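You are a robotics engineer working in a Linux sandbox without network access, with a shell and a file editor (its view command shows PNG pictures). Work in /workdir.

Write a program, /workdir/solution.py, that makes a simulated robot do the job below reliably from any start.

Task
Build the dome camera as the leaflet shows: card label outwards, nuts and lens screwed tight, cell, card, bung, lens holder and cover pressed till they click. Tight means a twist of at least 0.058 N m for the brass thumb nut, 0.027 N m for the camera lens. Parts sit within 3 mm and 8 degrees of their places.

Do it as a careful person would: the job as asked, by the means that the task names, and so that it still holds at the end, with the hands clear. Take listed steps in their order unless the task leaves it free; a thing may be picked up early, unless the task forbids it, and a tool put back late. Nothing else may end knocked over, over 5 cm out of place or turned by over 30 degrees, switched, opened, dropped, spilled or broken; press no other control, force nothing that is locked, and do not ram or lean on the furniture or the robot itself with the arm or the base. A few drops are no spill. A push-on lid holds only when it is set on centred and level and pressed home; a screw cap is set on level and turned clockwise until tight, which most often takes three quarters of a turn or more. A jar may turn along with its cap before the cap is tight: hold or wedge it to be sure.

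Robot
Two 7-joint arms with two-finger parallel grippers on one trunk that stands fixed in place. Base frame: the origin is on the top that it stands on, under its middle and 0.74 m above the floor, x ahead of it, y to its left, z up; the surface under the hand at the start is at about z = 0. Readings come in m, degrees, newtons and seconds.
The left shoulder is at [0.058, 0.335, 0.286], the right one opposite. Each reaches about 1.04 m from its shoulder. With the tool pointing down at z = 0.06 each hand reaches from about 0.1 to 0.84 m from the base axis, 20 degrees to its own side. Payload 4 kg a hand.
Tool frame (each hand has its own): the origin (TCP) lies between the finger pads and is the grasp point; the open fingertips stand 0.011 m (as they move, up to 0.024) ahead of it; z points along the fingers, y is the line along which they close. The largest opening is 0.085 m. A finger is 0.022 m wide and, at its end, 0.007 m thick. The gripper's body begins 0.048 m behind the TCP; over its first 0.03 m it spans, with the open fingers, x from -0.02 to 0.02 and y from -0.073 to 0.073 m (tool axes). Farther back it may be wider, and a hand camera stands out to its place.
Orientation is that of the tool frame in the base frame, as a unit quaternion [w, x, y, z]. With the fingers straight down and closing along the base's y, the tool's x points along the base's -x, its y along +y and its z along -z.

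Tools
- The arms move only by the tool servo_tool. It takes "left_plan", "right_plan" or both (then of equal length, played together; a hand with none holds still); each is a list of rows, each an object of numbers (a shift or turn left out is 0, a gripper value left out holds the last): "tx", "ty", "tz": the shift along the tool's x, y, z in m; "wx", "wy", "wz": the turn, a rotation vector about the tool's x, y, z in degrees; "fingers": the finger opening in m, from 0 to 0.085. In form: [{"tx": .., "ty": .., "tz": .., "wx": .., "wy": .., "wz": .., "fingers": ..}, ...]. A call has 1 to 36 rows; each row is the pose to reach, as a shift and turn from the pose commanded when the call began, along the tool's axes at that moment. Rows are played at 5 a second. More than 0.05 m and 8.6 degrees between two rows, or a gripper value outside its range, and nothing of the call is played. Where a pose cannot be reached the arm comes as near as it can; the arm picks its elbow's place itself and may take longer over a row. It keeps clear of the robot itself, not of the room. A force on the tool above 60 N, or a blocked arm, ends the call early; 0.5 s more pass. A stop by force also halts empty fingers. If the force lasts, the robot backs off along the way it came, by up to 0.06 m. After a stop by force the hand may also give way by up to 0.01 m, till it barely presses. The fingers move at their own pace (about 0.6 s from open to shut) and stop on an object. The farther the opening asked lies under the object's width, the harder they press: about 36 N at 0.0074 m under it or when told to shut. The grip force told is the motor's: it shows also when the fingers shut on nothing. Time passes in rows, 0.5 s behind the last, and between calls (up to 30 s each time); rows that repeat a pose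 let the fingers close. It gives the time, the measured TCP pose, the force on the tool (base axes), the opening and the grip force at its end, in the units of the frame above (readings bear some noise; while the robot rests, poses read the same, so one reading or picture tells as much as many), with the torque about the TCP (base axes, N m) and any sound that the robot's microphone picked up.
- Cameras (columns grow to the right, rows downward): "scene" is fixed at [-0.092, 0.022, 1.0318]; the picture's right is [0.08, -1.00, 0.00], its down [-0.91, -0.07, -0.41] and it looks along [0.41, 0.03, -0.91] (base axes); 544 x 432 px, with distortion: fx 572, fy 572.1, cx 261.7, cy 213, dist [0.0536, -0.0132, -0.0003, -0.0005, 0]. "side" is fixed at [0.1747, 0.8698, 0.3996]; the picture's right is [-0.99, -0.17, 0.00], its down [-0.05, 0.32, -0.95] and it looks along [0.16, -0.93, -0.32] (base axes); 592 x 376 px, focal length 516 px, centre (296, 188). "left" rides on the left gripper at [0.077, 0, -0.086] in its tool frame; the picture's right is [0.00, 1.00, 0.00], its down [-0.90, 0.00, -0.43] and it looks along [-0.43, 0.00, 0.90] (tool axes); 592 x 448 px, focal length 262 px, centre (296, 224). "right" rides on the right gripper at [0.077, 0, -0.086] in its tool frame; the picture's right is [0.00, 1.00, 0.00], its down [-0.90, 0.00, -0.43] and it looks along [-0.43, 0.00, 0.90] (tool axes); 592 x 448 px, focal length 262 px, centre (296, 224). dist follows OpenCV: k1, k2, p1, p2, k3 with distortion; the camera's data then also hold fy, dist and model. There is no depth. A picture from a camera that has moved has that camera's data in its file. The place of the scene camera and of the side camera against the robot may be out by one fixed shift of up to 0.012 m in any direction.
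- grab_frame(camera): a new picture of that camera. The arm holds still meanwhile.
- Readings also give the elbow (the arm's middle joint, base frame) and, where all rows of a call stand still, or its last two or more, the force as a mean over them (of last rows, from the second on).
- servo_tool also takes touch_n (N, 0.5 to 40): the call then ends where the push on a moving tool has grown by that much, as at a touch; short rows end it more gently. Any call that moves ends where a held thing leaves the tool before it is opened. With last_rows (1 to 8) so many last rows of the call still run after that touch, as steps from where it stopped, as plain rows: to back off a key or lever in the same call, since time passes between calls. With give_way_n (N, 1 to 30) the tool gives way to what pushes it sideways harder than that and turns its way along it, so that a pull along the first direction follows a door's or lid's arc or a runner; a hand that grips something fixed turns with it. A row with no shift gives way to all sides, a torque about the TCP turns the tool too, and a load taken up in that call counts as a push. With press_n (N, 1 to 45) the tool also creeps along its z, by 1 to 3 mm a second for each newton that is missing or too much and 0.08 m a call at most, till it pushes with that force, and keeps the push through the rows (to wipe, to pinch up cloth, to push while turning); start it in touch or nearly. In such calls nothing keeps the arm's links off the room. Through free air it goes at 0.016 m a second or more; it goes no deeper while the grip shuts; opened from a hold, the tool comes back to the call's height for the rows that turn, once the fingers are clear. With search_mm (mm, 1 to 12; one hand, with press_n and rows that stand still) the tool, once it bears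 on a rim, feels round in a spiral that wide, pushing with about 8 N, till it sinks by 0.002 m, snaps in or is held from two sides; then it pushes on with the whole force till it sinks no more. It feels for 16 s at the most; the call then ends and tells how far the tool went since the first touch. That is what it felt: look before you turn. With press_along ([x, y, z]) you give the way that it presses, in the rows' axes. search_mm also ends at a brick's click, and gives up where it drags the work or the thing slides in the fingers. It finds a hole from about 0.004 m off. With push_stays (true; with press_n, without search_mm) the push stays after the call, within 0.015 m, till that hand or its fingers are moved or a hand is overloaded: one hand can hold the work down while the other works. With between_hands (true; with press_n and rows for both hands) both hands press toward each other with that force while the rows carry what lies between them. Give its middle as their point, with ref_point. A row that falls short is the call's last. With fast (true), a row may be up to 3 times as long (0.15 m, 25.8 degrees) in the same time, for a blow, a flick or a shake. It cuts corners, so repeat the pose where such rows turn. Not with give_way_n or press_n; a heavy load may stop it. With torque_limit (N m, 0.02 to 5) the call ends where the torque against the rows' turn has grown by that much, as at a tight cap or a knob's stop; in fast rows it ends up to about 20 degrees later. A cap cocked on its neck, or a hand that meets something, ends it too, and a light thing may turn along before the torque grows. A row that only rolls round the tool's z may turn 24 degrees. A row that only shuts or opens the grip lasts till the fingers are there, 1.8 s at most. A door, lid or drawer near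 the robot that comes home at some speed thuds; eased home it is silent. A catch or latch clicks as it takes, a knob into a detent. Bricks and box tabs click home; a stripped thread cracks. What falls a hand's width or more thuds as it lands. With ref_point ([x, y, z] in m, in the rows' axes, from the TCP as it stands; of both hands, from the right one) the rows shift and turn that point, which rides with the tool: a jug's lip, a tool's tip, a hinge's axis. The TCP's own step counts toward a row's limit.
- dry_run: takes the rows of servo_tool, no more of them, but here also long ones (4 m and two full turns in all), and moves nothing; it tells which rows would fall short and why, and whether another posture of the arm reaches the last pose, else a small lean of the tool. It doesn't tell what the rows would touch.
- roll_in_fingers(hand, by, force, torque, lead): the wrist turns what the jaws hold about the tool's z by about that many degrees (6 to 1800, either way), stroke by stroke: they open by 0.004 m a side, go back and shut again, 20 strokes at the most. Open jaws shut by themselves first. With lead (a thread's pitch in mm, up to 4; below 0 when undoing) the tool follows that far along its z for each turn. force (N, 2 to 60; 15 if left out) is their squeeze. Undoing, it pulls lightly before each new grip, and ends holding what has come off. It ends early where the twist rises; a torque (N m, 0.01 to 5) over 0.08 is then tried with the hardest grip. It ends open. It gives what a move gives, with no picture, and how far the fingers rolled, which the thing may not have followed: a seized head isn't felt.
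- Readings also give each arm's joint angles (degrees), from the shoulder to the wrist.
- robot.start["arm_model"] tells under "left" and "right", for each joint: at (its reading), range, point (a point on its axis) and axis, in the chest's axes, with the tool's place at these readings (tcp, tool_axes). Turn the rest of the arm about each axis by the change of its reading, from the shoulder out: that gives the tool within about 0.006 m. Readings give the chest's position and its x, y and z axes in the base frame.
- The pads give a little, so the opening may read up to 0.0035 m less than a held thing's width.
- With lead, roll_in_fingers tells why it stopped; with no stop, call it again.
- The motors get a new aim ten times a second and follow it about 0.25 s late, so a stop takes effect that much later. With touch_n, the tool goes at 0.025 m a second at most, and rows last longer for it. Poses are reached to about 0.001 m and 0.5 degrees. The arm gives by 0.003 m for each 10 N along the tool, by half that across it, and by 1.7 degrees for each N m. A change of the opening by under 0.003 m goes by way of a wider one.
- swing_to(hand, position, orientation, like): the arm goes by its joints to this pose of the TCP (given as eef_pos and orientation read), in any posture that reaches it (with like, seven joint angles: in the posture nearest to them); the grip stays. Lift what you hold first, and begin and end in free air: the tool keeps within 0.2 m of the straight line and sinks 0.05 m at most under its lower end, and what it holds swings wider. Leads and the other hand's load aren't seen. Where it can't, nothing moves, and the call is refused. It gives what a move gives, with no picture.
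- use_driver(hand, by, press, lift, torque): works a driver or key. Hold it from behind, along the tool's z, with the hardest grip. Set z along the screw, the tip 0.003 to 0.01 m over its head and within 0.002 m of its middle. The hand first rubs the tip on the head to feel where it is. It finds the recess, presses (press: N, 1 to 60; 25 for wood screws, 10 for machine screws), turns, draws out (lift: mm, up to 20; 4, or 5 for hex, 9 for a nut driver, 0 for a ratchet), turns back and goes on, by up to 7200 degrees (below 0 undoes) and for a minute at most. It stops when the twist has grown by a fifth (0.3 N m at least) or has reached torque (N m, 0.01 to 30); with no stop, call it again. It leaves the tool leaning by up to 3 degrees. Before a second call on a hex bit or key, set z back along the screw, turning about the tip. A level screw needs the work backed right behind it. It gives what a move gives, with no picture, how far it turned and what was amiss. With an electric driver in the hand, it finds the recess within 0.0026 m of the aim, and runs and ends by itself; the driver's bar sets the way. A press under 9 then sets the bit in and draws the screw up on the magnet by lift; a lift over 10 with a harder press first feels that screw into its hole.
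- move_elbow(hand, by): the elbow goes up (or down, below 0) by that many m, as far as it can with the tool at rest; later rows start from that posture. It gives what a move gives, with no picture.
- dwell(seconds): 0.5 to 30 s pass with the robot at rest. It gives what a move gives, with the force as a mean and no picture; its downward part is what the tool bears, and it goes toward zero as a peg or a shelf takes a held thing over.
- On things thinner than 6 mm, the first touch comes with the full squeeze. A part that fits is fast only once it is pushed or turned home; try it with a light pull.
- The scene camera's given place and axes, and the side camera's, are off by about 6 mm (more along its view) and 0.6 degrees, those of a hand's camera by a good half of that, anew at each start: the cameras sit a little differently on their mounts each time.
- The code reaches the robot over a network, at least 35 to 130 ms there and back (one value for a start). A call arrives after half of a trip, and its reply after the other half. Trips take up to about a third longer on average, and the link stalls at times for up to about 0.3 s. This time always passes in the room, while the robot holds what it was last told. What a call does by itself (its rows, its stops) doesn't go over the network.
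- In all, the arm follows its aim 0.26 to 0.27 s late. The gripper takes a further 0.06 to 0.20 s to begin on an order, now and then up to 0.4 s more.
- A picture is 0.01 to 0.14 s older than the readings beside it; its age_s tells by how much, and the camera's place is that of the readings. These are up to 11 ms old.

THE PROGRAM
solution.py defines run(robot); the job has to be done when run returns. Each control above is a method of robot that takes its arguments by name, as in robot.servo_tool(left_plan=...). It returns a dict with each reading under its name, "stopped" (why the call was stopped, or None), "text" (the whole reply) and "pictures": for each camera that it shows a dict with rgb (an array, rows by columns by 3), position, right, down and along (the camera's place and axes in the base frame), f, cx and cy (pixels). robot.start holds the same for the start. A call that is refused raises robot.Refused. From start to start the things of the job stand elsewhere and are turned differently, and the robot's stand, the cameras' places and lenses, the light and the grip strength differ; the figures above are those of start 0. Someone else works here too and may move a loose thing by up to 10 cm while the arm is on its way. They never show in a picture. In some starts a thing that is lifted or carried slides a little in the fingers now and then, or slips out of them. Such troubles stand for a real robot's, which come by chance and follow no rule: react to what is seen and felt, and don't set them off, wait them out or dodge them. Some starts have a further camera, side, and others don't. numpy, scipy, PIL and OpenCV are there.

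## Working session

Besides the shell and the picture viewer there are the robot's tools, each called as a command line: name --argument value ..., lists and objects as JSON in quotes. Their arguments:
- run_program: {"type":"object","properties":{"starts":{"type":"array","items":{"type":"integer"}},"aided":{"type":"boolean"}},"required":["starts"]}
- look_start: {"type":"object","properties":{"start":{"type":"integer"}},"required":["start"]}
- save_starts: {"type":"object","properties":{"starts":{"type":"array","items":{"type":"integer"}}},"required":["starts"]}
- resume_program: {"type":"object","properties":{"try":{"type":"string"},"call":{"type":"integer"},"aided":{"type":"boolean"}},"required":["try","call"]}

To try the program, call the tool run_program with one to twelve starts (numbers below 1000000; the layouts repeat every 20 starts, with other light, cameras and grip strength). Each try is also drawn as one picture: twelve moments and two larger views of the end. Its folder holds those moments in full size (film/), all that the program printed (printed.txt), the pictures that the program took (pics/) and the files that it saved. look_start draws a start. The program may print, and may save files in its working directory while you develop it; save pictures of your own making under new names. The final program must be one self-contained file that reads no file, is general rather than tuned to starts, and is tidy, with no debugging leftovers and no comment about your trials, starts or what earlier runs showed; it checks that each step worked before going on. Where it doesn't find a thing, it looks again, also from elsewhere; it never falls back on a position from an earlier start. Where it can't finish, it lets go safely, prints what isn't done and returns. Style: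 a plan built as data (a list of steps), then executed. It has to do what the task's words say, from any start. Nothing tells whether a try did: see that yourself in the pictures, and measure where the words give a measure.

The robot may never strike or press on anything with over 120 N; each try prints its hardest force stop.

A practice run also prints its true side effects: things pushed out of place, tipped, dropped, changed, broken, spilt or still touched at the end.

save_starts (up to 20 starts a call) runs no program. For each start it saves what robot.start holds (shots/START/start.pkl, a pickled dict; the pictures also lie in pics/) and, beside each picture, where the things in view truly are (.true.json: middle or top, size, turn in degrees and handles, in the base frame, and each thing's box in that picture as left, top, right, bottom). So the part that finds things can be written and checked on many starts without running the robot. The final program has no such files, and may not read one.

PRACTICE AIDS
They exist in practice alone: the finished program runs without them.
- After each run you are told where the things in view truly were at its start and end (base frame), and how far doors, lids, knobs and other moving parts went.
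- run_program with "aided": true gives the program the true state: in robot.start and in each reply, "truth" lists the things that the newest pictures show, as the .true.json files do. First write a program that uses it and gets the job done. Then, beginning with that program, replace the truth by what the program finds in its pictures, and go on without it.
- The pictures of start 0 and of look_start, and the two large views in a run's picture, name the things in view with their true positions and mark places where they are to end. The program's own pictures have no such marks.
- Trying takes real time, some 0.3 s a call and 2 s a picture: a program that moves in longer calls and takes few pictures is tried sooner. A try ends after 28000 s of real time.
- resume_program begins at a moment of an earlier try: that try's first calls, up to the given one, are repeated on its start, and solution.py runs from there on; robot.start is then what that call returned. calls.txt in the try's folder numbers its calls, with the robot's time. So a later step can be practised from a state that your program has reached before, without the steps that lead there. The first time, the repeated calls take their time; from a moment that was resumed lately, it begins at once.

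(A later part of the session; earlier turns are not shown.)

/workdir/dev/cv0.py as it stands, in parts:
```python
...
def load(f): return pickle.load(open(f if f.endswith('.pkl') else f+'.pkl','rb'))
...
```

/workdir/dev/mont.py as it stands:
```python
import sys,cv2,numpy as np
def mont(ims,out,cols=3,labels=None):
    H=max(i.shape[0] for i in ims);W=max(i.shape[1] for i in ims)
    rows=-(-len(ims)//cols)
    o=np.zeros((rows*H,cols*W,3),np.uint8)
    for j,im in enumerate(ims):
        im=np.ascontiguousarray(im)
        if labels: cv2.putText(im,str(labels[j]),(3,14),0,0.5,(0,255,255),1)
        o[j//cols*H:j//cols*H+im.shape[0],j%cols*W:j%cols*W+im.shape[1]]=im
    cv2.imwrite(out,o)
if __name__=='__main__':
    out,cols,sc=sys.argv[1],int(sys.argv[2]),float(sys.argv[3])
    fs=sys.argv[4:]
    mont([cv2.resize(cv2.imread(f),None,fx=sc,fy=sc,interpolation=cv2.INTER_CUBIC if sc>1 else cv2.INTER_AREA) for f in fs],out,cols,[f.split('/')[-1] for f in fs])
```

View /workdir/v/a.png

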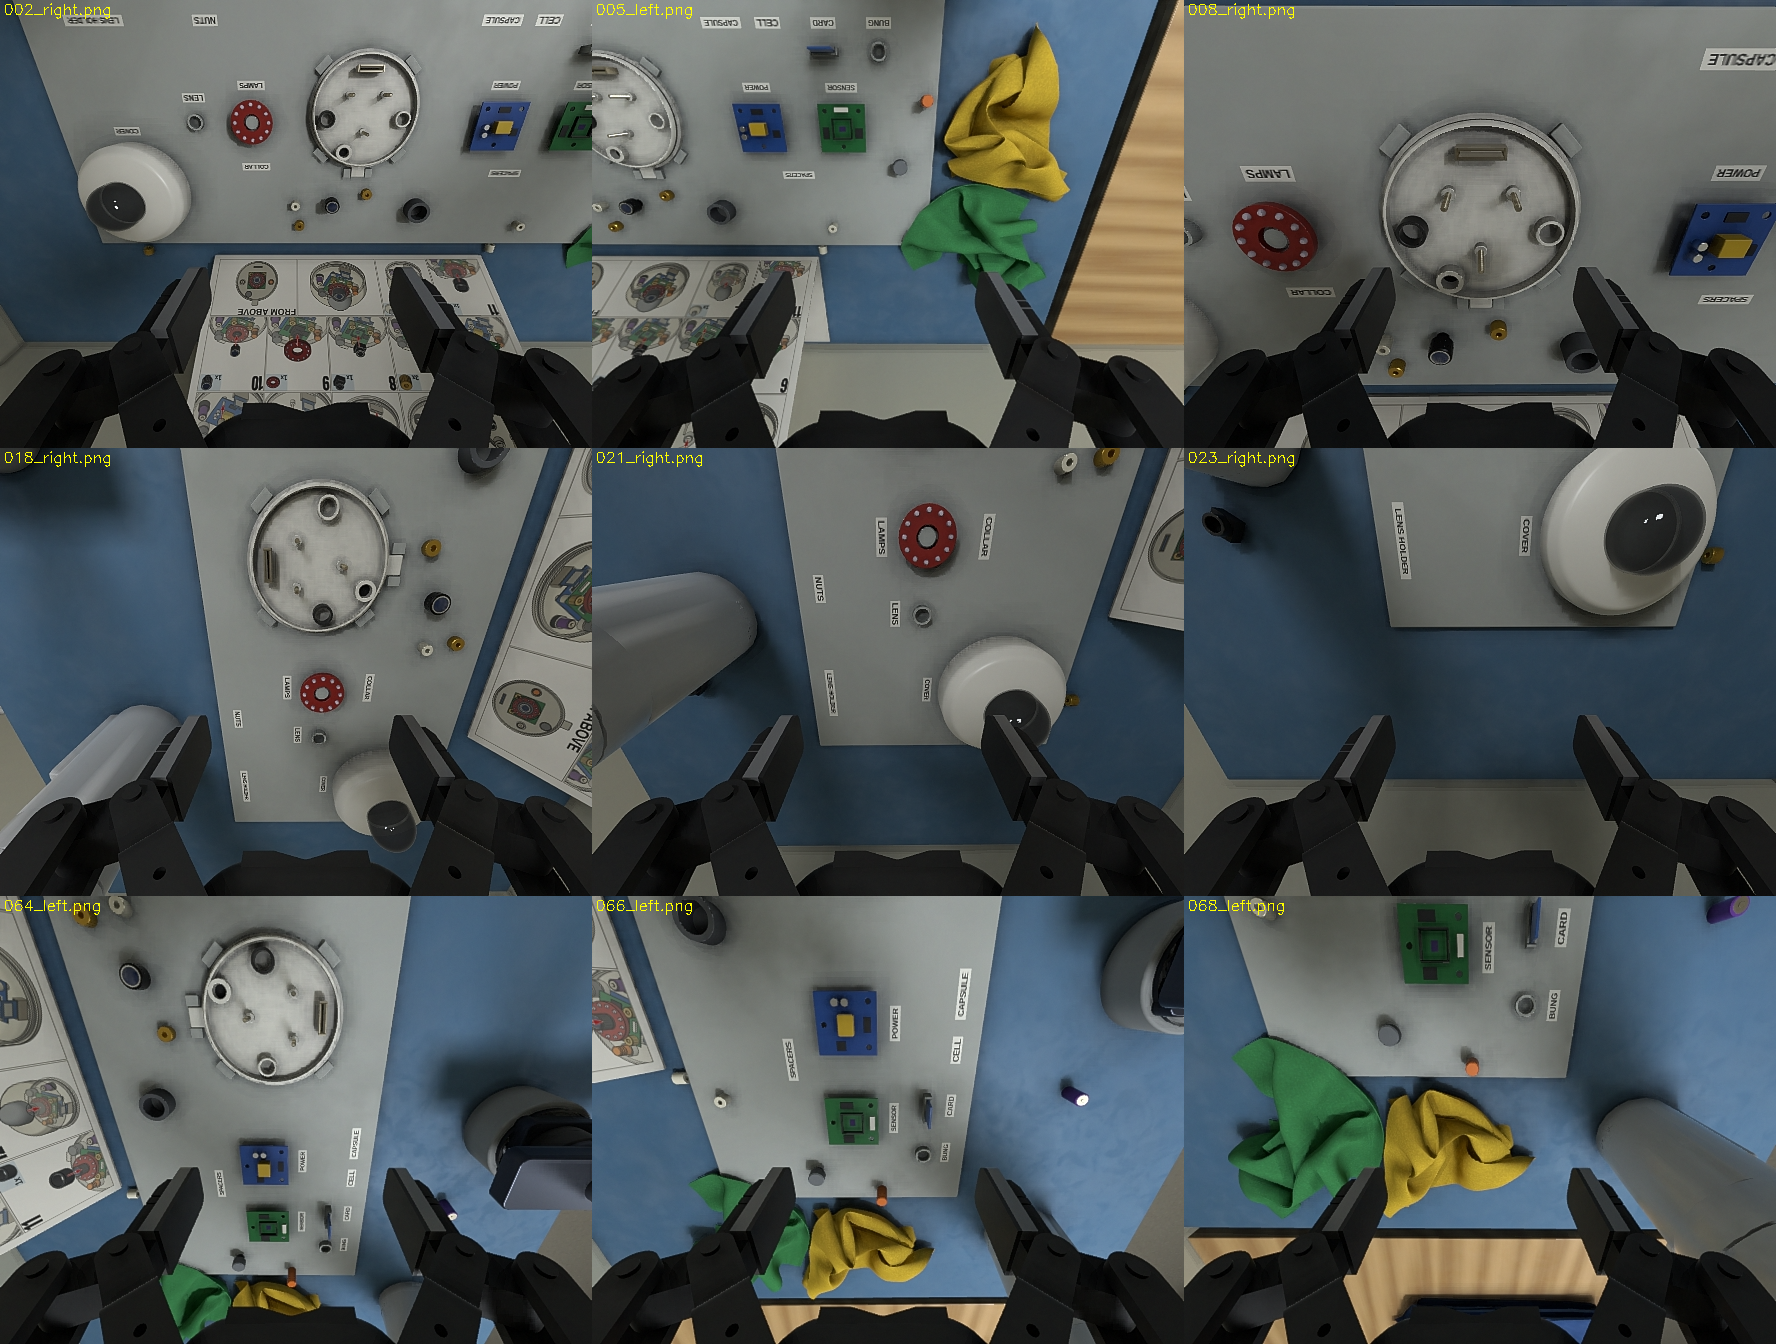

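View /workdir/v/b.png

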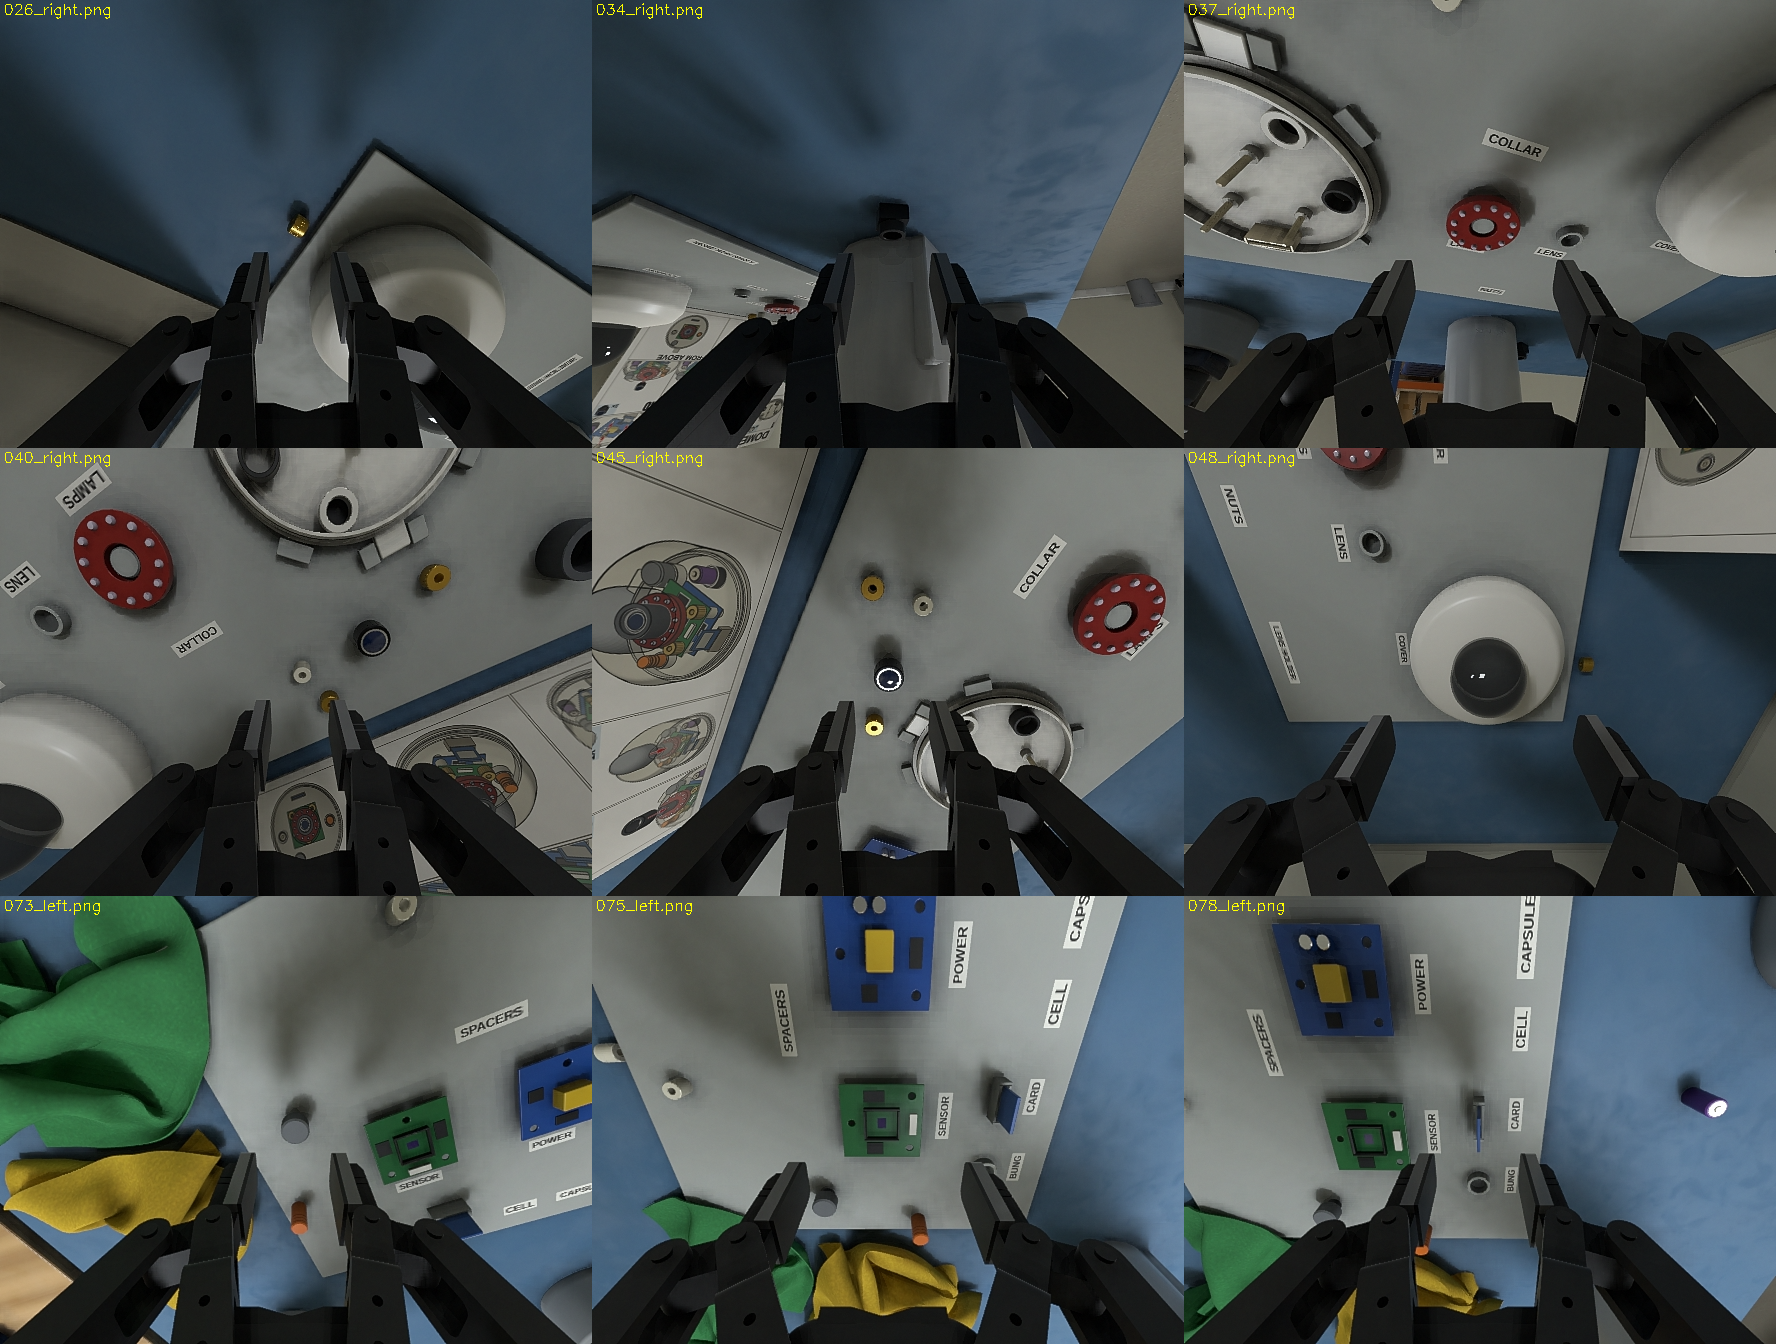

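run_program --starts '[7,10,12,16,17,19,3,0]' --aided true

```text
start 7: the program ran to its end; ended at 120 s after 75 calls; force stops 0; side effects: none; picture: runs/006_start7/film.png
truly, at the start (base frame, m): drying capsule middle [0.44, 0.116, 0.02], turned -57.0 degrees; blue circuit board middle [0.335, 0.145, 0.023], turned -90.0 degrees; green sensor board middle [0.335, 0.245, 0.02], turned -90.0 degrees; board spacer middle [0.211, -0.041, 0.014], turned -177.0 degrees; board spacer middle [0.132, 0.258, 0.006], turned -50.0 degrees; board spacer middle [0.102, 0.15, 0.006], turned 145.0 degrees; night lamp ring middle [0.33, -0.155, 0.02], turned -90.0 degrees; lens collar middle [0.466, 0.175, 0.017], turned -97.0 degrees; clock cell middle [0.432, -0.007, 0.021], turned -174.0 degrees; memory card middle [0.255, 0.23, 0.024], turned -90.0 degrees; cable hole bung middle [0.145, -0.07, 0.01], turned 167.0 degrees; brass thumb nut middle [0.164, -0.237, 0.005], turned -97.0 degrees; brass thumb nut middle [0.289, -0.411, 0.007], turned -2.0 degrees; brass thumb nut middle [0.114, -0.281, 0.005], turned -97.0 degrees; lens holder middle [0.164, -0.327, 0.01], turned 122.0 degrees; camera lens middle [0.47, -0.03, 0.019], turned 85.0 degrees
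truly, at the end (base frame, m): drying capsule middle [0.44, 0.116, 0.02], turned -57.0 degrees; blue circuit board middle [0.335, 0.145, 0.023], turned -90.0 degrees; green sensor board middle [0.335, 0.245, 0.02], turned -90.0 degrees; board spacer middle [0.211, -0.041, 0.014], turned -177.0 degrees; board spacer middle [0.132, 0.258, 0.006], turned -50.0 degrees; board spacer middle [0.102, 0.15, 0.006], turned 145.0 degrees; night lamp ring middle [0.33, -0.155, 0.02], turned -90.0 degrees; lens collar middle [0.466, 0.175, 0.017], turned -97.0 degrees; clock cell middle [0.432, -0.007, 0.021], turned -174.0 degrees; memory card middle [0.255, 0.23, 0.024], turned -90.0 degrees; cable hole bung middle [0.145, -0.07, 0.01], turned 167.0 degrees; brass thumb nut middle [0.164, -0.237, 0.005], turned -97.0 degrees; brass thumb nut middle [0.289, -0.411, 0.007], turned -2.0 degrees; brass thumb nut middle [0.114, -0.281, 0.005], turned -97.0 degrees; lens holder middle [0.164, -0.327, 0.01], turned 122.0 degrees; camera lens middle [0.47, -0.03, 0.019], turned 85.0 degrees

start 10: the program ran to its end; ended at 132 s after 74 calls; force stops 0; side effects: none; picture: runs/006_start10/film.png
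truly, at the start (base frame, m): drying capsule middle [0.416, 0.142, 0.02], turned 122.0 degrees; blue circuit board middle [0.285, 0.145, 0.023], turned -90.0 degrees; green sensor board middle [0.285, 0.245, 0.02], turned -90.0 degrees; board spacer middle [0.368, 0.074, 0.014], turned 105.0 degrees; board spacer middle [0.094, 0.23, 0.006], turned 134.0 degrees; board spacer middle [0.428, 0.113, 0.014], turned -80.0 degrees; night lamp ring middle [0.28, -0.155, 0.02], turned -90.0 degrees; lens collar middle [0.424, -0.02, 0.017], turned -149.0 degrees; clock cell middle [0.394, 0.278, 0.022], turned -19.0 degrees; memory card middle [0.205, 0.23, 0.024], turned -90.0 degrees; cable hole bung middle [0.159, 0.336, 0.018], turned 48.0 degrees; brass thumb nut middle [0.466, -0.207, 0.007], turned 88.0 degrees; brass thumb nut middle [0.412, -0.183, 0.013], turned 57.0 degrees; brass thumb nut middle [0.273, -0.443, 0.005], turned 78.0 degrees; lens holder middle [0.436, -0.114, 0.018], turned 125.0 degrees; camera lens middle [0.115, 0.025, 0.011], turned 38.0 degrees
truly, at the end (base frame, m): drying capsule middle [0.416, 0.142, 0.02], turned 122.0 degrees; blue circuit board middle [0.285, 0.145, 0.023], turned -90.0 degrees; green sensor board middle [0.285, 0.245, 0.02], turned -90.0 degrees; board spacer middle [0.368, 0.074, 0.014], turned 105.0 degrees; board spacer middle [0.094, 0.23, 0.006], turned 134.0 degrees; board spacer middle [0.428, 0.113, 0.014], turned -80.0 degrees; night lamp ring middle [0.28, -0.155, 0.02], turned -90.0 degrees; lens collar middle [0.424, -0.02, 0.017], turned -149.0 degrees; clock cell middle [0.394, 0.278, 0.022], turned -19.0 degrees; memory card middle [0.205, 0.23, 0.024], turned -90.0 degrees; cable hole bung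 middle [0.159, 0.336, 0.018], turned 48.0 degrees; brass thumb nut middle [0.466, -0.207, 0.007], turned 88.0 degrees; brass thumb nut middle [0.412, -0.183, 0.013], turned 57.0 degrees; brass thumb nut middle [0.273, -0.443, 0.005], turned 78.0 degrees; lens holder middle [0.436, -0.114, 0.018], turned 125.0 degrees; camera lens middle [0.115, 0.025, 0.011], turned 38.0 degrees
calib 0 0 the left arm did not get through: it fell short

start 12: the program ran to its end; ended at 116 s after 73 calls; force stops 0; side effects: none; picture: runs/006_start12/film.png
truly, at the start (base frame, m): drying capsule middle [0.138, 0.095, 0.012], turned 91.0 degrees; blue circuit board middle [0.335, 0.145, 0.023], turned -90.0 degrees; green sensor board middle [0.335, 0.245, 0.02], turned -90.0 degrees; board spacer middle [0.267, 0.353, 0.015], turned -21.0 degrees; board spacer middle [0.481, -0.073, 0.014], turned 55.0 degrees; board spacer middle [0.32, 0.319, 0.015], turned -27.0 degrees; night lamp ring middle [0.33, -0.155, 0.02], turned -90.0 degrees; lens collar middle [0.199, 0.013, 0.016], turned -30.0 degrees; clock cell middle [0.471, 0.05, 0.021], turned 144.0 degrees; memory card middle [0.255, 0.23, 0.024], turned -90.0 degrees; cable hole bung middle [0.483, 0.232, 0.018], turned 2.0 degrees; brass thumb nut middle [0.491, 0.009, 0.013], turned 161.0 degrees; brass thumb nut middle [0.17, -0.236, 0.005], turned 133.0 degrees; brass thumb nut middle [0.275, -0.444, 0.005], turned -116.0 degrees; lens holder middle [0.156, -0.194, 0.01], turned 59.0 degrees; camera lens middle [0.443, -0.178, 0.019], turned -1.0 degrees
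truly, at the end (base frame, m): drying capsule middle [0.138, 0.095, 0.012], turned 91.0 degrees; blue circuit board middle [0.335, 0.145, 0.023], turned -90.0 degrees; green sensor board middle [0.335, 0.245, 0.02], turned -90.0 degrees; board spacer middle [0.267, 0.353, 0.015], turned -21.0 degrees; board spacer middle [0.481, -0.073, 0.014], turned 55.0 degrees; board spacer middle [0.32, 0.319, 0.015], turned -27.0 degrees; night lamp ring middle [0.33, -0.155, 0.02], turned -90.0 degrees; lens collar middle [0.199, 0.013, 0.016], turned -30.0 degrees; clock cell middle [0.471, 0.05, 0.021], turned 144.0 degrees; memory card middle [0.255, 0.23, 0.024], turned -90.0 degrees; cable hole bung middle [0.483, 0.232, 0.018], turned 2.0 degrees; brass thumb nut middle [0.491, 0.009, 0.013], turned 161.0 degrees; brass thumb nut middle [0.17, -0.236, 0.005], turned 133.0 degrees; brass thumb nut middle [0.275, -0.444, 0.005], turned -116.0 degrees; lens holder middle [0.156, -0.194, 0.01], turned 59.0 degrees; camera lens middle [0.443, -0.178, 0.019], turned -1.0 degrees

start 16: the program crashed; ended at 178 s after 155 calls; force stops 0; side effects: none; picture: runs/006_start16/film.png
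truly, at the start (base frame, m): drying capsule middle [0.055, -0.065, 0.012], turned -42.0 degrees; blue circuit board middle [0.335, -0.005, 0.023], turned -90.0 degrees; green sensor board middle [0.335, 0.095, 0.02], turned -90.0 degrees; board spacer middle [0.462, -0.242, 0.014], turned 159.0 degrees; board spacer middle [0.448, 0.113, 0.014], turned 34.0 degrees; board spacer middle [0.456, -0.113, 0.014], turned 124.0 degrees; night lamp ring middle [0.33, -0.305, 0.02], turned -90.0 degrees; lens collar middle [0.448, -0.068, 0.017], turned -16.0 degrees; clock cell middle [0.431, -0.147, 0.021], turned 62.0 degrees; memory card middle [0.255, 0.08, 0.024], turned -90.0 degrees; cable hole bung middle [0.092, 0.09, 0.01], turned -88.0 degrees; brass thumb nut middle [0.461, -0.193, 0.013], turned 154.0 degrees; brass thumb nut middle [0.185, -0.088, 0.005], turned 55.0 degrees; brass thumb nut middle [0.17, -0.51, 0.005], turned 45.0 degrees; lens holder middle [0.546, -0.429, 0.01], turned 73.0 degrees; camera lens middle [0.163, -0.161, 0.011], turned -12.0 degrees
truly, at the end (base frame, m): drying capsule middle [0.055, -0.065, 0.012], turned -42.0 degrees; blue circuit board middle [0.335, -0.005, 0.023], turned -90.0 degrees; green sensor board middle [0.335, 0.095, 0.02], turned -90.0 degrees; board spacer middle [0.462, -0.242, 0.014], turned 159.0 degrees; board spacer middle [0.448, 0.113, 0.014], turned 34.0 degrees; board spacer middle [0.456, -0.113, 0.014], turned 124.0 degrees; night lamp ring middle [0.33, -0.305, 0.02], turned -90.0 degrees; lens collar middle [0.448, -0.068, 0.017], turned -16.0 degrees; clock cell middle [0.431, -0.147, 0.021], turned 62.0 degrees; memory card middle [0.255, 0.08, 0.024], turned -90.0 degrees; cable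 hole bung middle [0.092, 0.09, 0.01], turned -88.0 degrees; brass thumb nut middle [0.461, -0.193, 0.013], turned 154.0 degrees; brass thumb nut middle [0.185, -0.088, 0.005], turned 55.0 degrees; brass thumb nut middle [0.17, -0.51, 0.005], turned 45.0 degrees; lens holder middle [0.546, -0.429, 0.01], turned 73.0 degrees; camera lens middle [0.163, -0.161, 0.011], turned -12.0 degrees
t arm did not get through: it fell short
clock cell the left arm did not get through: it fell short
clock cell the left arm did not get through: it fell short
clock cell the left arm did not get through: it fell short
clock cell the left arm did not get through: it fell short
clock cell the left arm did not get through: it fell short
clock cell the left arm did not get through: it fell short
clock cell the left arm did not get through: it fell short
no view {'name': 'clock cell', 'centre': [0.431, -0.147, 0.021], 'size': [0.014, 0.014, 0.026], 'yaw': 62.0, 'tilt': 0, 'foot_top_z': [0.008, 0.035]}
camera lens the left arm did not get through: it fell short
camera lens the left arm did not get through: it fell short
camera lens the left arm did not get through: it fell short
camera lens the left arm did not get through: it fell short
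camera lens the left arm did not get through: it fell short
camera lens the left arm did not get through: it fell short
camera lens the left arm did not get through: it fell short
camera lens the left arm did not get through: it fell short
camera lens the left arm did not get through: it fell short
camera lens the left arm did not get through: it fell short
camera lens the left arm did not get through: it fell short
camera lens the left arm did not get through: it fell short
no view {'name': 'camera lens', 'centre': [0.163, -0.161, 0.011], 'size': [0.02, 0.02, 0.021], 'yaw': -12.0, 'tilt': 180, 'foot_top_z': [0.0, 0.021]}
Traceback (most recent call last):
  File "solution.py", line 461, in run
    a.park()
    ~~~~~~^^
  File "solution.py", line 380, in park
    self.travel(self.parking(180 - self.side * roll), height=TRAVEL_Z + 0.05)
    ~~~~~~~~~~~^^^^^^^^^^^^^^^^^^^^^^^^^^^^^^^^^^^^^^^^^^^^^^^^^^^^^^^^^^^^^^
  File "solution.py", line 367, in travel
    self.move(self.raised(self.pose, height + 0.03), fingers)
    ~~~~~~~~~^^^^^^^^^^^^^^^^^^^^^^^^^^^^^^^^^^^^^^^^^^^^^^^^
  File "solution.py", line 307, in move
    self.play(between(self.pose, goal), fingers)
    ~~~~~~~~~^^^^^^^^^^^^^^^^^^^^^^^^^^^^^^^^^^^
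  File "solution.py", line 303, in play
    raise Trouble(f"the {self.name} arm did not get through: {reply['stopped'] or 'it fell short'}")
<run_path>.Trouble: the left arm did not get through: it fell short

start 17: the program ran to its end; ended at 138 s after 78 calls; force stops 0; side effects: none; picture: runs/006_start17/film.png
truly, at the start (base frame, m): drying capsule middle [0.162, 0.372, 0.006], turned -2.0 degrees; blue circuit board middle [0.285, 0.145, 0.023], turned -90.0 degrees; green sensor board middle [0.285, 0.245, 0.02], turned -90.0 degrees; board spacer middle [0.465, 0.207, 0.006], turned -87.0 degrees; board spacer middle [0.24, 0.311, 0.015], turned -176.0 degrees; board spacer middle [0.425, 0.203, 0.014], turned -167.0 degrees; night lamp ring middle [0.28, -0.155, 0.02], turned -90.0 degrees; lens collar middle [0.417, -0.1, 0.017], turned 25.0 degrees; clock cell middle [0.319, 0.324, 0.022], turned 104.0 degrees; memory card middle [0.205, 0.23, 0.024], turned -90.0 degrees; cable hole bung middle [0.443, 0.155, 0.018], turned 157.0 degrees; brass thumb nut middle [0.426, 0.026, 0.013], turned -47.0 degrees; brass thumb nut middle [0.123, -0.176, 0.005], turned -96.0 degrees; lens holder middle [0.368, -0.179, 0.018], turned 2.0 degrees; dome cover middle [0.37, -0.315, 0.053], turned -90.0 degrees; dome camera leaflet middle [0.58, -0.024, 0.133], turned -89.0 degrees
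truly, at the end (base frame, m): drying capsule middle [0.162, 0.372, 0.006], turned -2.0 degrees; blue circuit board middle [0.285, 0.145, 0.023], turned -90.0 degrees; green sensor board middle [0.285, 0.245, 0.02], turned -90.0 degrees; board spacer middle [0.465, 0.207, 0.006], turned -87.0 degrees; board spacer middle [0.24, 0.311, 0.015], turned -176.0 degrees; board spacer middle [0.425, 0.203, 0.014], turned -167.0 degrees; night lamp ring middle [0.28, -0.155, 0.02], turned -90.0 degrees; lens collar middle [0.417, -0.1, 0.017], turned 25.0 degrees; clock cell middle [0.319, 0.324, 0.022], turned 104.0 degrees; memory card middle [0.205, 0.23, 0.024], turned -90.0 degrees; cable hole bung middle [0.443, 0.155, 0.018], turned 157.0 degrees; brass thumb nut middle [0.426, 0.026, 0.013], turned -47.0 degrees; brass thumb nut middle [0.123, -0.176, 0.005], turned -96.0 degrees; lens holder middle [0.368, -0.179, 0.018], turned 2.0 degrees; camera lens middle [0.24, -0.359, 0.019], turned -69.0 degrees; dome cover middle [0.37, -0.315, 0.053], turned -90.0 degrees
no view {'name': 'brass thumb nut', 'centre': [0.065, 0.058, 0.005], 'size': [0.014, 0.013, 0.01], 'yaw': -163.0, 'tilt': 0, 'foot_top_z': [0.0, 0.01]}

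start 19: the program ran to its end; ended at 143 s after 78 calls; force stops 0; side effects: none; picture: runs/006_start19/film.png
truly, at the start (base frame, m): drying capsule middle [0.147, 0.05, 0.012], turned -56.0 degrees; blue circuit board middle [0.335, 0.145, 0.023], turned -90.0 degrees; green sensor board middle [0.335, 0.245, 0.02], turned -90.0 degrees; board spacer middle [0.424, 0.098, 0.014], turned 8.0 degrees; board spacer middle [0.438, -0.004, 0.014], turned -64.0 degrees; board spacer middle [0.463, 0.034, 0.014], turned -66.0 degrees; night lamp ring middle [0.33, -0.155, 0.02], turned -90.0 degrees; lens collar middle [0.195, -0.064, 0.014], turned -90.0 degrees; clock cell middle [0.294, 0.336, 0.021], turned 30.0 degrees; memory card middle [0.255, 0.23, 0.024], turned -90.0 degrees; cable hole bung middle [0.501, 0.248, 0.018], turned -166.0 degrees; brass thumb nut middle [0.219, -0.005, 0.013], turned -4.0 degrees; brass thumb nut middle [0.212, 0.038, 0.013], turned -7.0 degrees; brass thumb nut middle [0.366, -0.351, 0.013], turned -89.0 degrees; lens holder middle [0.297, -0.433, 0.01], turned 33.0 degrees; camera lens middle [0.112, -0.092, 0.011], turned 26.0 degrees
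truly, at the end (base frame, m): drying capsule middle [0.147, 0.05, 0.012], turned -56.0 degrees; blue circuit board middle [0.335, 0.145, 0.023], turned -90.0 degrees; green sensor board middle [0.335, 0.245, 0.02], turned -90.0 degrees; board spacer middle [0.343, 0.094, 0.014], turned 20.0 degrees; board spacer middle [0.438, -0.004, 0.014], turned -64.0 degrees; board spacer middle [0.463, 0.034, 0.014], turned -66.0 degrees; night lamp ring middle [0.33, -0.155, 0.02], turned -90.0 degrees; lens collar middle [0.195, -0.064, 0.014], turned -90.0 degrees; clock cell middle [0.294, 0.336, 0.021], turned 30.0 degrees; memory card middle [0.255, 0.23, 0.024], turned -90.0 degrees; cable hole bung middle [0.501, 0.248, 0.018], turned -166.0 degrees; brass thumb nut middle [0.219, -0.005, 0.013], turned -4.0 degrees; brass thumb nut middle [0.212, 0.038, 0.013], turned -7.0 degrees; brass thumb nut middle [0.366, -0.351, 0.013], turned -89.0 degrees; lens holder middle [0.297, -0.433, 0.01], turned 33.0 degrees; camera lens middle [0.112, -0.092, 0.011], turned 26.0 degrees

start 3: the program ran to its end; ended at 135 s after 70 calls; force stops 0; side effects: none; picture: runs/006_start3/film.png
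truly, at the start (base frame, m): drying capsule middle [0.107, 0.205, 0.012], turned -71.0 degrees; blue circuit board middle [0.285, 0.045, 0.023], turned -90.0 degrees; green sensor board middle [0.285, 0.145, 0.02], turned -90.0 degrees; board spacer middle [0.101, 0.115, 0.006], turned 124.0 degrees; board spacer middle [0.091, 0.016, 0.006], turned -49.0 degrees; board spacer middle [0.391, -0.197, 0.014], turned 3.0 degrees; night lamp ring middle [0.28, -0.255, 0.02], turned -90.0 degrees; lens collar middle [0.339, -0.498, 0.017], turned 5.0 degrees; clock cell middle [0.444, -0.094, 0.021], turned -13.0 degrees; memory card middle [0.205, 0.13, 0.024], turned -90.0 degrees; cable hole bung middle [0.096, -0.066, 0.01], turned 52.0 degrees; brass thumb nut middle [0.127, -0.16, 0.005], turned -83.0 degrees; brass thumb nut middle [0.067, -0.107, 0.005], turned 149.0 degrees; lens holder middle [0.401, -0.316, 0.018], turned 106.0 degrees; camera lens middle [0.288, -0.493, 0.019], turned -65.0 degrees; dome cover middle [0.445, -0.432, 0.053], turned 170.0 degrees
truly, at the end (base frame, m): drying capsule middle [0.107, 0.205, 0.012], turned -71.0 degrees; blue circuit board middle [0.285, 0.045, 0.023], turned -90.0 degrees; green sensor board middle [0.285, 0.145, 0.02], turned -90.0 degrees; board spacer middle [0.101, 0.115, 0.006], turned 124.0 degrees; board spacer middle [0.091, 0.016, 0.006], turned -49.0 degrees; board spacer middle [0.391, -0.197, 0.014], turned 3.0 degrees; night lamp ring middle [0.28, -0.255, 0.02], turned -90.0 degrees; lens collar middle [0.339, -0.498, 0.017], turned 5.0 degrees; clock cell middle [0.444, -0.094, 0.021], turned -13.0 degrees; memory card middle [0.205, 0.13, 0.024], turned -90.0 degrees; cable hole bung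 middle [0.096, -0.066, 0.01], turned 52.0 degrees; brass thumb nut middle [0.127, -0.16, 0.005], turned -83.0 degrees; brass thumb nut middle [0.067, -0.107, 0.005], turned 149.0 degrees; brass thumb nut middle [0.184, -0.514, 0.007], turned -173.0 degrees; lens holder middle [0.401, -0.316, 0.018], turned 106.0 degrees; camera lens middle [0.288, -0.493, 0.019], turned -65.0 degrees
calib 90 -25 the right arm has no posture for that place
no view {'name': 'board spacer', 'centre': [0.101, 0.115, 0.006], 'size': [0.012, 0.012, 0.012], 'yaw': 124.0, 'tilt': 0, 'foot_top_z': [0.0, 0.012]}
no view {'name': 'board spacer', 'centre': [0.091, 0.016, 0.006], 'size': [0.012, 0.012, 0.012], 'yaw': -49.0, 'tilt': 0, 'foot_top_z': [0.0, 0.012]}

start 0: the program ran to its end; ended at 117 s after 70 calls; force stops 0; side effects: none; picture: runs/006_start0/film.png
truly, at the start (base frame, m): drying capsule middle [0.152, -0.025, 0.012], turned -26.0 degrees; blue circuit board middle [0.335, 0.195, 0.023], turned -90.0 degrees; green sensor board middle [0.335, 0.295, 0.02], turned -90.0 degrees; board spacer middle [0.387, 0.356, 0.015], turned 143.0 degrees; board spacer middle [0.483, 0.034, 0.014], turned -149.0 degrees; board spacer middle [0.481, -0.001, 0.014], turned 56.0 degrees; night lamp ring middle [0.33, -0.105, 0.02], turned -90.0 degrees; lens collar middle [0.128, 0.046, 0.009], turned 12.0 degrees; clock cell middle [0.466, 0.127, 0.021], turned 159.0 degrees; memory card middle [0.255, 0.28, 0.024], turned -90.0 degrees; cable hole bung middle [0.472, 0.275, 0.018], turned -4.0 degrees; brass thumb nut middle [0.446, -0.02, 0.013], turned -64.0 degrees; brass thumb nut middle [0.091, -0.207, 0.005], turned 52.0 degrees; brass thumb nut middle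 [0.518, -0.205, 0.005], turned 149.0 degrees; lens holder middle [0.262, -0.342, 0.018], turned 60.0 degrees; camera lens middle [0.153, -0.317, 0.011], turned -138.0 degrees
truly, at the end (base frame, m): drying capsule middle [0.152, -0.025, 0.012], turned -26.0 degrees; blue circuit board middle [0.335, 0.195, 0.023], turned -90.0 degrees; green sensor board middle [0.335, 0.295, 0.02], turned -90.0 degrees; board spacer middle [0.387, 0.356, 0.015], turned 143.0 degrees; board spacer middle [0.483, 0.034, 0.014], turned -149.0 degrees; board spacer middle [0.481, -0.001, 0.014], turned 56.0 degrees; night lamp ring middle [0.33, -0.105, 0.02], turned -90.0 degrees; lens collar middle [0.128, 0.046, 0.009], turned 12.0 degrees; clock cell middle [0.466, 0.127, 0.021], turned 159.0 degrees; memory card middle [0.255, 0.28, 0.024], turned -90.0 degrees; cable hole bung middle [0.472, 0.275, 0.018], turned -4.0 degrees; brass thumb nut middle [0.446, -0.02, 0.013], turned -64.0 degrees; brass thumb nut middle [0.091, -0.207, 0.005], turned 52.0 degrees; brass thumb nut middle [0.518, -0.205, 0.005], turned 149.0 degrees; lens holder middle [0.262, -0.342, 0.018], turned 60.0 degrees; camera lens middle [0.153, -0.317, 0.011], turned -138.0 degrees
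```

```bash
cd /workdir
grep -n "" runs/006_start16/log.txt | sed -n '44,72p' | cut -c1-200; echo; grep -v PIC runs/006_start10/log.txt | sed -n '26,36p' | cut -c1-200; head -c 1500 runs/006_start16/calls.txt | tail -5
```

```text
44:44 t85 servo l 1  p [ 336.6 -183.8  158.6] yaw 135.0 tilt 25.0 F [-0.8, 0.5, 0.6] Tz 0.04 op 85.5 g 0 j3 25 j7 -11  
45:45 t86 servo l 1  p [ 336.6 -183.8  158.6] yaw 135.0 tilt 25.0 F [0.4, -0.2, -0.5] Tz 0.01 op 29.7 g 0 j3 25 j7 -11  
46:46 t87 servo l 1  p [ 336.6 -183.8  158.6] yaw 135.0 tilt 25.0 F [-0.1, -0.1, -0.4] Tz 0.01 op 29.7 g 0 j3 25 j7 -11  
47:47 t88 servo l 1  p [ 336.6 -183.8  158.6] yaw 135.0 tilt 25.0 F [-0.1, -0.6, 0.1] Tz 0.02 op 29.7 g 0 j3 25 j7 -11  
48:48 t89 servo l 1  p [ 336.6 -183.8  158.6] yaw 135.0 tilt 25.0 F [-0.3, 0.1, -0.1] Tz 0.0 op 29.7 g 0 j3 25 j7 -11  
49:49 t89 servo l 1  p [ 336.6 -183.8  158.6] yaw 135.0 tilt 25.0 F [0.1, -0.9, 0.4] Tz 0.01 op 29.7 g 0 j3 25 j7 -11  
50:50 t90 servo l 1  p [ 336.6 -183.8  158.6] yaw 135.0 tilt 25.0 F [-0.2, -0.2, 0.2] Tz 0.02 op 29.7 g 0 j3 25 j7 -11  
51:51 t91 servo l 1  p [ 336.6 -183.8  158.6] yaw 135.0 tilt 25.0 F [-0.3, 0.0, -0.2] Tz 0.0 op 29.7 g 0 j3 25 j7 -11  
52:52 t92 servo l 1  p [ 336.6 -183.8  158.6] yaw 135.0 tilt 25.0 F [0.2, -0.1, 0.3] Tz -0.01 op 29.7 g 0 j3 25 j7 -11  
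53:53 t92 servo l 1  p [ 336.6 -183.8  158.6] yaw 135.0 tilt 25.0 F [0.6, -0.4, 0.0] Tz -0.03 op 29.7 g 0 j3 25 j7 -11  
54:54 t93 servo l 1  p [ 336.6 -183.8  158.6] yaw 135.0 tilt 25.0 F [0.4, 0.3, -0.9] Tz -0.03 op 29.7 g 0 j3 25 j7 -11  
55:55 t95 servo l 1  p [ 336.6 -183.8  158.5] yaw 135.0 tilt 25.0 F [0.1, -0.5, -0.2] Tz 0.0 op 74.0 g 0 j3 25 j7 -11  
56:56 t95 servo l 1  p [ 336.6 -183.8  158.5] yaw 135.0 tilt 25.0 F [0.3, -0.5, 0.0] Tz -0.01 op 74.0 g 0 j3 25 j7 -11  
57:57 t96 servo l 1  p [ 336.6 -183.8  158.5] yaw 135.0 tilt 25.0 F [-0.2, -0.2, 0.2] Tz 0.0 op 74.0 g 0 j3 25 j7 -11  
58:58 t97 servo l 1  p [ 336.6 -183.8  158.5] yaw 135.0 tilt 25.0 F [0.0, 0.1, 0.3] Tz 0.02 op 74.0 g 0 j3 25 j7 -11  
59:59 t98 servo l 1  p [ 336.6 -183.8  158.5] yaw 135.0 tilt 25.0 F [1.2, 0.7, 0.7] Tz 0.0 op 74.0 g 0 j3 25 j7 -11  
60:60 t98 servo l 1  p [ 336.6 -183.8  158.5] yaw 135.0 tilt 25.0 F [-0.7, -0.2, -0.6] Tz 0.0 op 74.0 g 0 j3 25 j7 -11  
61:61 t99 servo l 1  p [ 336.6 -183.8  158.5] yaw 135.0 tilt 25.0 F [0.5, -0.4, -0.7] Tz 0.02 op 74.0 g 0 j3 25 j7 -11  
62:62 t100 servo l 1  p [ 336.6 -183.8  158.5] yaw 135.0 tilt 25.0 F [0.1, -0.5, -0.1] Tz 0.0 op 74.0 g 0 j3 25 j7 -11  
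63:63 t101 servo l 1  p [ 336.6 -183.8  158.5] yaw 135.0 tilt 25.0 F [-0.7, -0.1, 0.1] Tz -0.04 op 74.0 g 0 j3 25 j7 -11  
64:64 t102 servo l 1  p [ 336.6 -183.8  158.5] yaw 135.0 tilt 25.0 F [0.1, 0.6, -0.8] Tz -0.01 op 74.0 g 0 j3 25 j7 -11  
65:65 t102 servo l 1  p [ 336.6 -183.8  158.5] yaw 135.0 tilt 25.0 F [0.5, 0.4, -0.2] Tz -0.01 op 74.0 g 0 j3 25 j7 -11  
66:66 t103 servo l 1  p [ 336.6 -183.8  158.5] yaw 135.0 tilt 25.0 F [-0.2, -0.1, 0.2] Tz 0.01 op 74.0 g 0 j3 25 j7 -11  
67:67 t104 servo l 1  p [ 336.6 -183.8  158.5] yaw 135.0 tilt 25.0 F [-0.5, 0.5, -0.7] Tz 0.04 op 74.0 g 0 j3 25 j7 -11  
68:68 t105 servo l 1  p [ 336.6 -183.8  158.5] yaw 135.0 tilt 25.0 F [-0.4, 0.3, 0.1] Tz 0.02 op 74.0 g 0 j3 25 j7 -11  
69:69 t106 servo l 1  p [ 336.6 -183.8  158.5] yaw 135.0 tilt 25.0 F [-0.7, 0.4, -0.4] Tz 0.01 op 37.2 g 0 j3 25 j7 -11  
70:70 t107 servo l 1  p [ 336.6 -183.8  158.5] yaw 135.0 tilt 25.0 F [-0.6, -0.1, 0.0] Tz 0.01 op 37.2 g 0 j3 25 j7 -11  
71:71 t108 servo l 1  p [ 336.7 -183.8  158.5] yaw 135.0 tilt 25.0 F [0.7, 0.1, 0.7] Tz -0.02 op 42.2 g 0 j3 25 j7 -11  
72:72 t109 servo l 1  p [ 336.7 -183.8  158.5] yaw 135.0 tilt 25.0 F [-0.2, -0.6, -1.7] Tz 0.01 op 42.2 g 0 j3 25 j7 -11  

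47 t80 servo l 5  p [246.9 204.4 191.8] yaw 89.8 tilt 0.4 F [-0.1, 0.3, 0.6] Tz -0.04 op 85.1 g 0 j3 12 j7 57  
49 t81 servo l 4  p [251.  357.1 187.2] yaw 90.1 tilt 0.1 F [-0.7, -0.3, 0.3] Tz -0.02 op 85.1 g 0 j3 37 j7 89  
51 t85 servo l 16  p [203.9 339.9  83.7] yaw -176.4 tilt 35.3 F [0.1, 0.7, 1.1] Tz -0.02 op 36.7 g 0 j3 18 j7 12  
53 t90 servo l 20  p [392.2 277.5  99.8] yaw -59.1 tilt 0.1 F [-0.5, -0.2, -0.4] Tz -0.01 op 31.6 g 0 j3 42 j7 -99  
55 t95 servo l 23  p [313.8 247.9 167.6] yaw 142.7 tilt 0.3 F [0.2, -1.0, 0.0] Tz -0.01 op 74.2 g 0 j3 16 j7 23  
56 t98 servo l 9  p [284.3 244.3  94.6] yaw 90.0 tilt 0.3 F [-0.6, 0.0, -0.9] Tz -0.01 op 74.2 g 0 j3 12 j7 77  
58 t101 servo l 11  p [108.1 191.1  68.2] yaw 108.8 tilt 35.2 F [-0.8, 0.7, 0.3] Tz 0.01 op 29.9 g 0 j3 9 j7 7  
60 t103 servo l 9  p [205.5 205.7  93.2] yaw 89.9 tilt 19.9 F [-0.4, 0.4, 0.3] Tz 0.0 op 41.9 g 0 j3 14 j7 26  
62 t106 servo l 7  p [285.5 147.   98.7] yaw 90.1 tilt 0.1 F [-0.8, 0.9, 1.1] Tz -0.01 op 74.0 g 0 j3 13 j7 61  
64 t109 servo l 13  p [412.9 140.8  94.4] yaw 22.3 tilt 0.1 F [-0.4, -0.7, -0.3] Tz -0.01 op 30.9 g 0 j3 3 j7 132  
66 t113 servo l 20  p [425.4 121.1  96.8] yaw 178.5 tilt 0.4 F [-1.0, 0.1, -0.7] Tz 0.0 op 30.9 g 0 j3 47 j7 7  
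68 104.7 s servo_tool
69 106.0 s servo_tool
70 106.8 s servo_tool
71 108.3 s servo_tool
72 109.0 s s
```

```bash
cd /workdir && sed -n '22,43p' runs/006_start16/log.txt | cut -c1-170; echo; grep -v PIC runs/006_start10/log.txt | sed -n '18,25p' | cut -c1-170; python dev/mont.py v/a.png 2 1 runs/006_start16/film/*[89].png 2>&1 | tail -1; ls runs/006_start16/film; python - <<'E'
import pickle
s=pickle.load(open('runs/006_start16/meta.pkl','rb'))
print(s['arm_model']['left'])
E
```

```text
22 t48 servo r 17  p [ 546.  -427.2   85.1] yaw 78.6 tilt 0.3 F [0.0, -0.9, 0.1] Tz 0.01 op 38.5 g 0 j3 50 j7 -56  
23 PIC 10 right close lens holder
24 t54 servo r 22  p [ 410.2 -333.3  168.7] yaw -128.6 tilt 0.3 F [0.4, 0.4, -0.2] Tz 0.01 op 68.5 g 0 j3 18 j7 60  
25 t57 servo r 13  p [ 327.8 -304.7   96.8] yaw -44.8 tilt 0.5 F [-0.3, -0.5, -0.1] Tz -0.03 op 68.5 g 0 j3 4 j7 133  
26 PIC 11 right close night lamp ring
27 t60 servo r 14  p [ 460.6 -242.9   90.7] yaw -122.7 tilt 0.2 F [-0.3, 1.2, -0.8] Tz 0.0 op 30.5 g 0 j3 14 j7 57  
28 PIC 12 right close board spacer
29 t63 servo r 8  p [ 463.5 -191.7   87. ] yaw -71.0 tilt 0.4 F [-0.6, 0.2, -0.4] Tz -0.01 op 32.3 g 0 j3 0 j7 90  
30 PIC 13 right close brass thumb nut
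31 t65 servo r 10  p [ 416.5 -456.3  155.3] yaw -89.9 tilt 0.1 F [0.2, 0.2, -0.2] Tz 0.02 op 85.2 g 0 j3 9 j7 114  
32 PIC 14 right close cover
33 t68 servo r 9  p [ 347.8 -328.8  480.7] yaw -65.8 tilt 0.5 F [-0.2, 0.2, 0.2] Tz -0.02 op 85.2 g 0 j3 -1 j7 114  
34 t72 servo l 19  p [ 321.8 -172.8   86.3] yaw -0.2 tilt 0.3 F [-0.1, 0.4, -0.2] Tz -0.02 op 85.5 g 0 j3 -8 j7 113  
35 PIC 15 left calib
36 t76 servo l 13  p [ 320.6 -135.5   77.4] yaw 90.1 tilt 25.0 F [0.3, -0.1, 0.7] Tz -0.02 op 85.5 g 0 j3 -10 j7 71  
37 PIC 16 left calib
38 t80 servo l 17  p [ 318.3 -171.7   90.4] yaw -180.0 tilt 0.2 F [-0.7, 0.1, -0.2] Tz 0.01 op 85.5 g 0 j3 42 j7 -37  
39 PIC 17 left calib
40 t82 servo l 8  p [ 335.1 -187.    81.1] yaw 134.9 tilt 25.1 F [0.2, -0.1, -0.8] Tz -0.04 op 85.5 g 0 j3 26 j7 -8  
41 PIC 18 left calib
42 t84 servo l 3  p [ 336.5 -184.   159.3] yaw 135.0 tilt 25.0 F [0.2, 0.2, 0.4] Tz -0.04 op 85.5 g 0 j3 25 j7 -11  
43 t84 servo l 1  p [ 336.6 -183.8  158.6] yaw 135.0 tilt 25.0 F [-0.5, 1.6, 0.2] Tz -0.01 op 85.5 g 0 j3 25 j7 -11  

33 t56 servo r 17  p [423.1 -21.7  94.4] yaw -9.2 tilt 0.2 F [-0.3, -0.1, -0.2] Tz 0.0 op 49.5 g 0 j3 -19 j7 116  
35 t59 servo r 14  p [ 364.1 -307.6  151.9] yaw -90.3 tilt 0.3 F [-0.2, 0.2, 0.0] Tz 0.01 op 85.3 g 0 j3 -0 j7 85  
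37 t62 servo r 9  p [ 351.7 -331.1  477.7] yaw -94.6 tilt 0.4 F [0.7, 0.6, -0.2] Tz 0.01 op 85.3 g 0 j3 2 j7 86  
38 t66 servo l 15  p [268.4 -21.4  85.3] yaw -0.2 tilt 0.4 F [-0.2, 0.1, 0.6] Tz 0.01 op 85.1 g 0 j3 -17 j7 107  
39 t69 servo l 14  p [273.   13.1  81.1] yaw 90.4 tilt 24.9 F [0.4, -0.9, -0.6] Tz 0.0 op 85.1 g 0 j3 -35 j7 83  
41 t74 servo l 17  p [268.4 -20.5  89.2] yaw 180.0 tilt 0.3 F [0.5, 0.4, -0.5] Tz 0.01 op 85.1 g 0 j3 29 j7 -36  
43 t76 servo l 8  p [285.5 -37.   83.3] yaw 134.8 tilt 24.8 F [-0.6, -0.8, 0.6] Tz 0.01 op 85.1 g 0 j3 15 j7 0  
45 t78 servo l 9  p [250.5  38.9 187.1] yaw 90.2 tilt 0.2 F [0.0, 0.9, 0.5] Tz -0.01 op 85.1 g 0 j3 5 j7 35  

00_0s.png
01_22s.png
02_44s.png
03_60s.png
04_72s.png
05_85s.png
06_101s.png
07_113s.png
08_125s.png
09_141s.png
10_166s.png
11_178s.png
{'at': [44.55, 25.04, -6.57, 80.31, 2.88, 74.82, 128.74], 'range': [[-175.0, 175.0], [-126.0, 126.0], [-175.0, 175.0], [2.0, 145.0], [-175.0, 175.0], [-117.0, 117.0], [-175.0, 175.0]], 'point': [[0.06, 0.33, -0.1283], [0.0638, 0.3338, 0.0], [0.1317, 0.2759, 0.1906], [0.1902, 0.2094, 0.3816], [0.3112, 0.0485, 0.3273], [0.375, -0.0314, 0.2995], [0.3749, -0.0315, 0.1321]], 'axis': [[0.0, 0.0, -1.0], [0.7015, 0.7126, 0.0], [0.3016, -0.2969, 0.906], [0.7708, 0.6353, -0.0484], [0.604, -0.7527, -0.262], [0.78, 0.6258, 0.0001], [0.0, 0.0001, -1.0]], 'slides': [False, False, False, False, False, False, False], 'tcp': [0.3749, -0.0315, -0.01], 'tool_axes': [[-1.0, 0.0, 0.0], [0.0, 1.0, 0.0001], [0.0, 0.0001, -1.0]]}
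```

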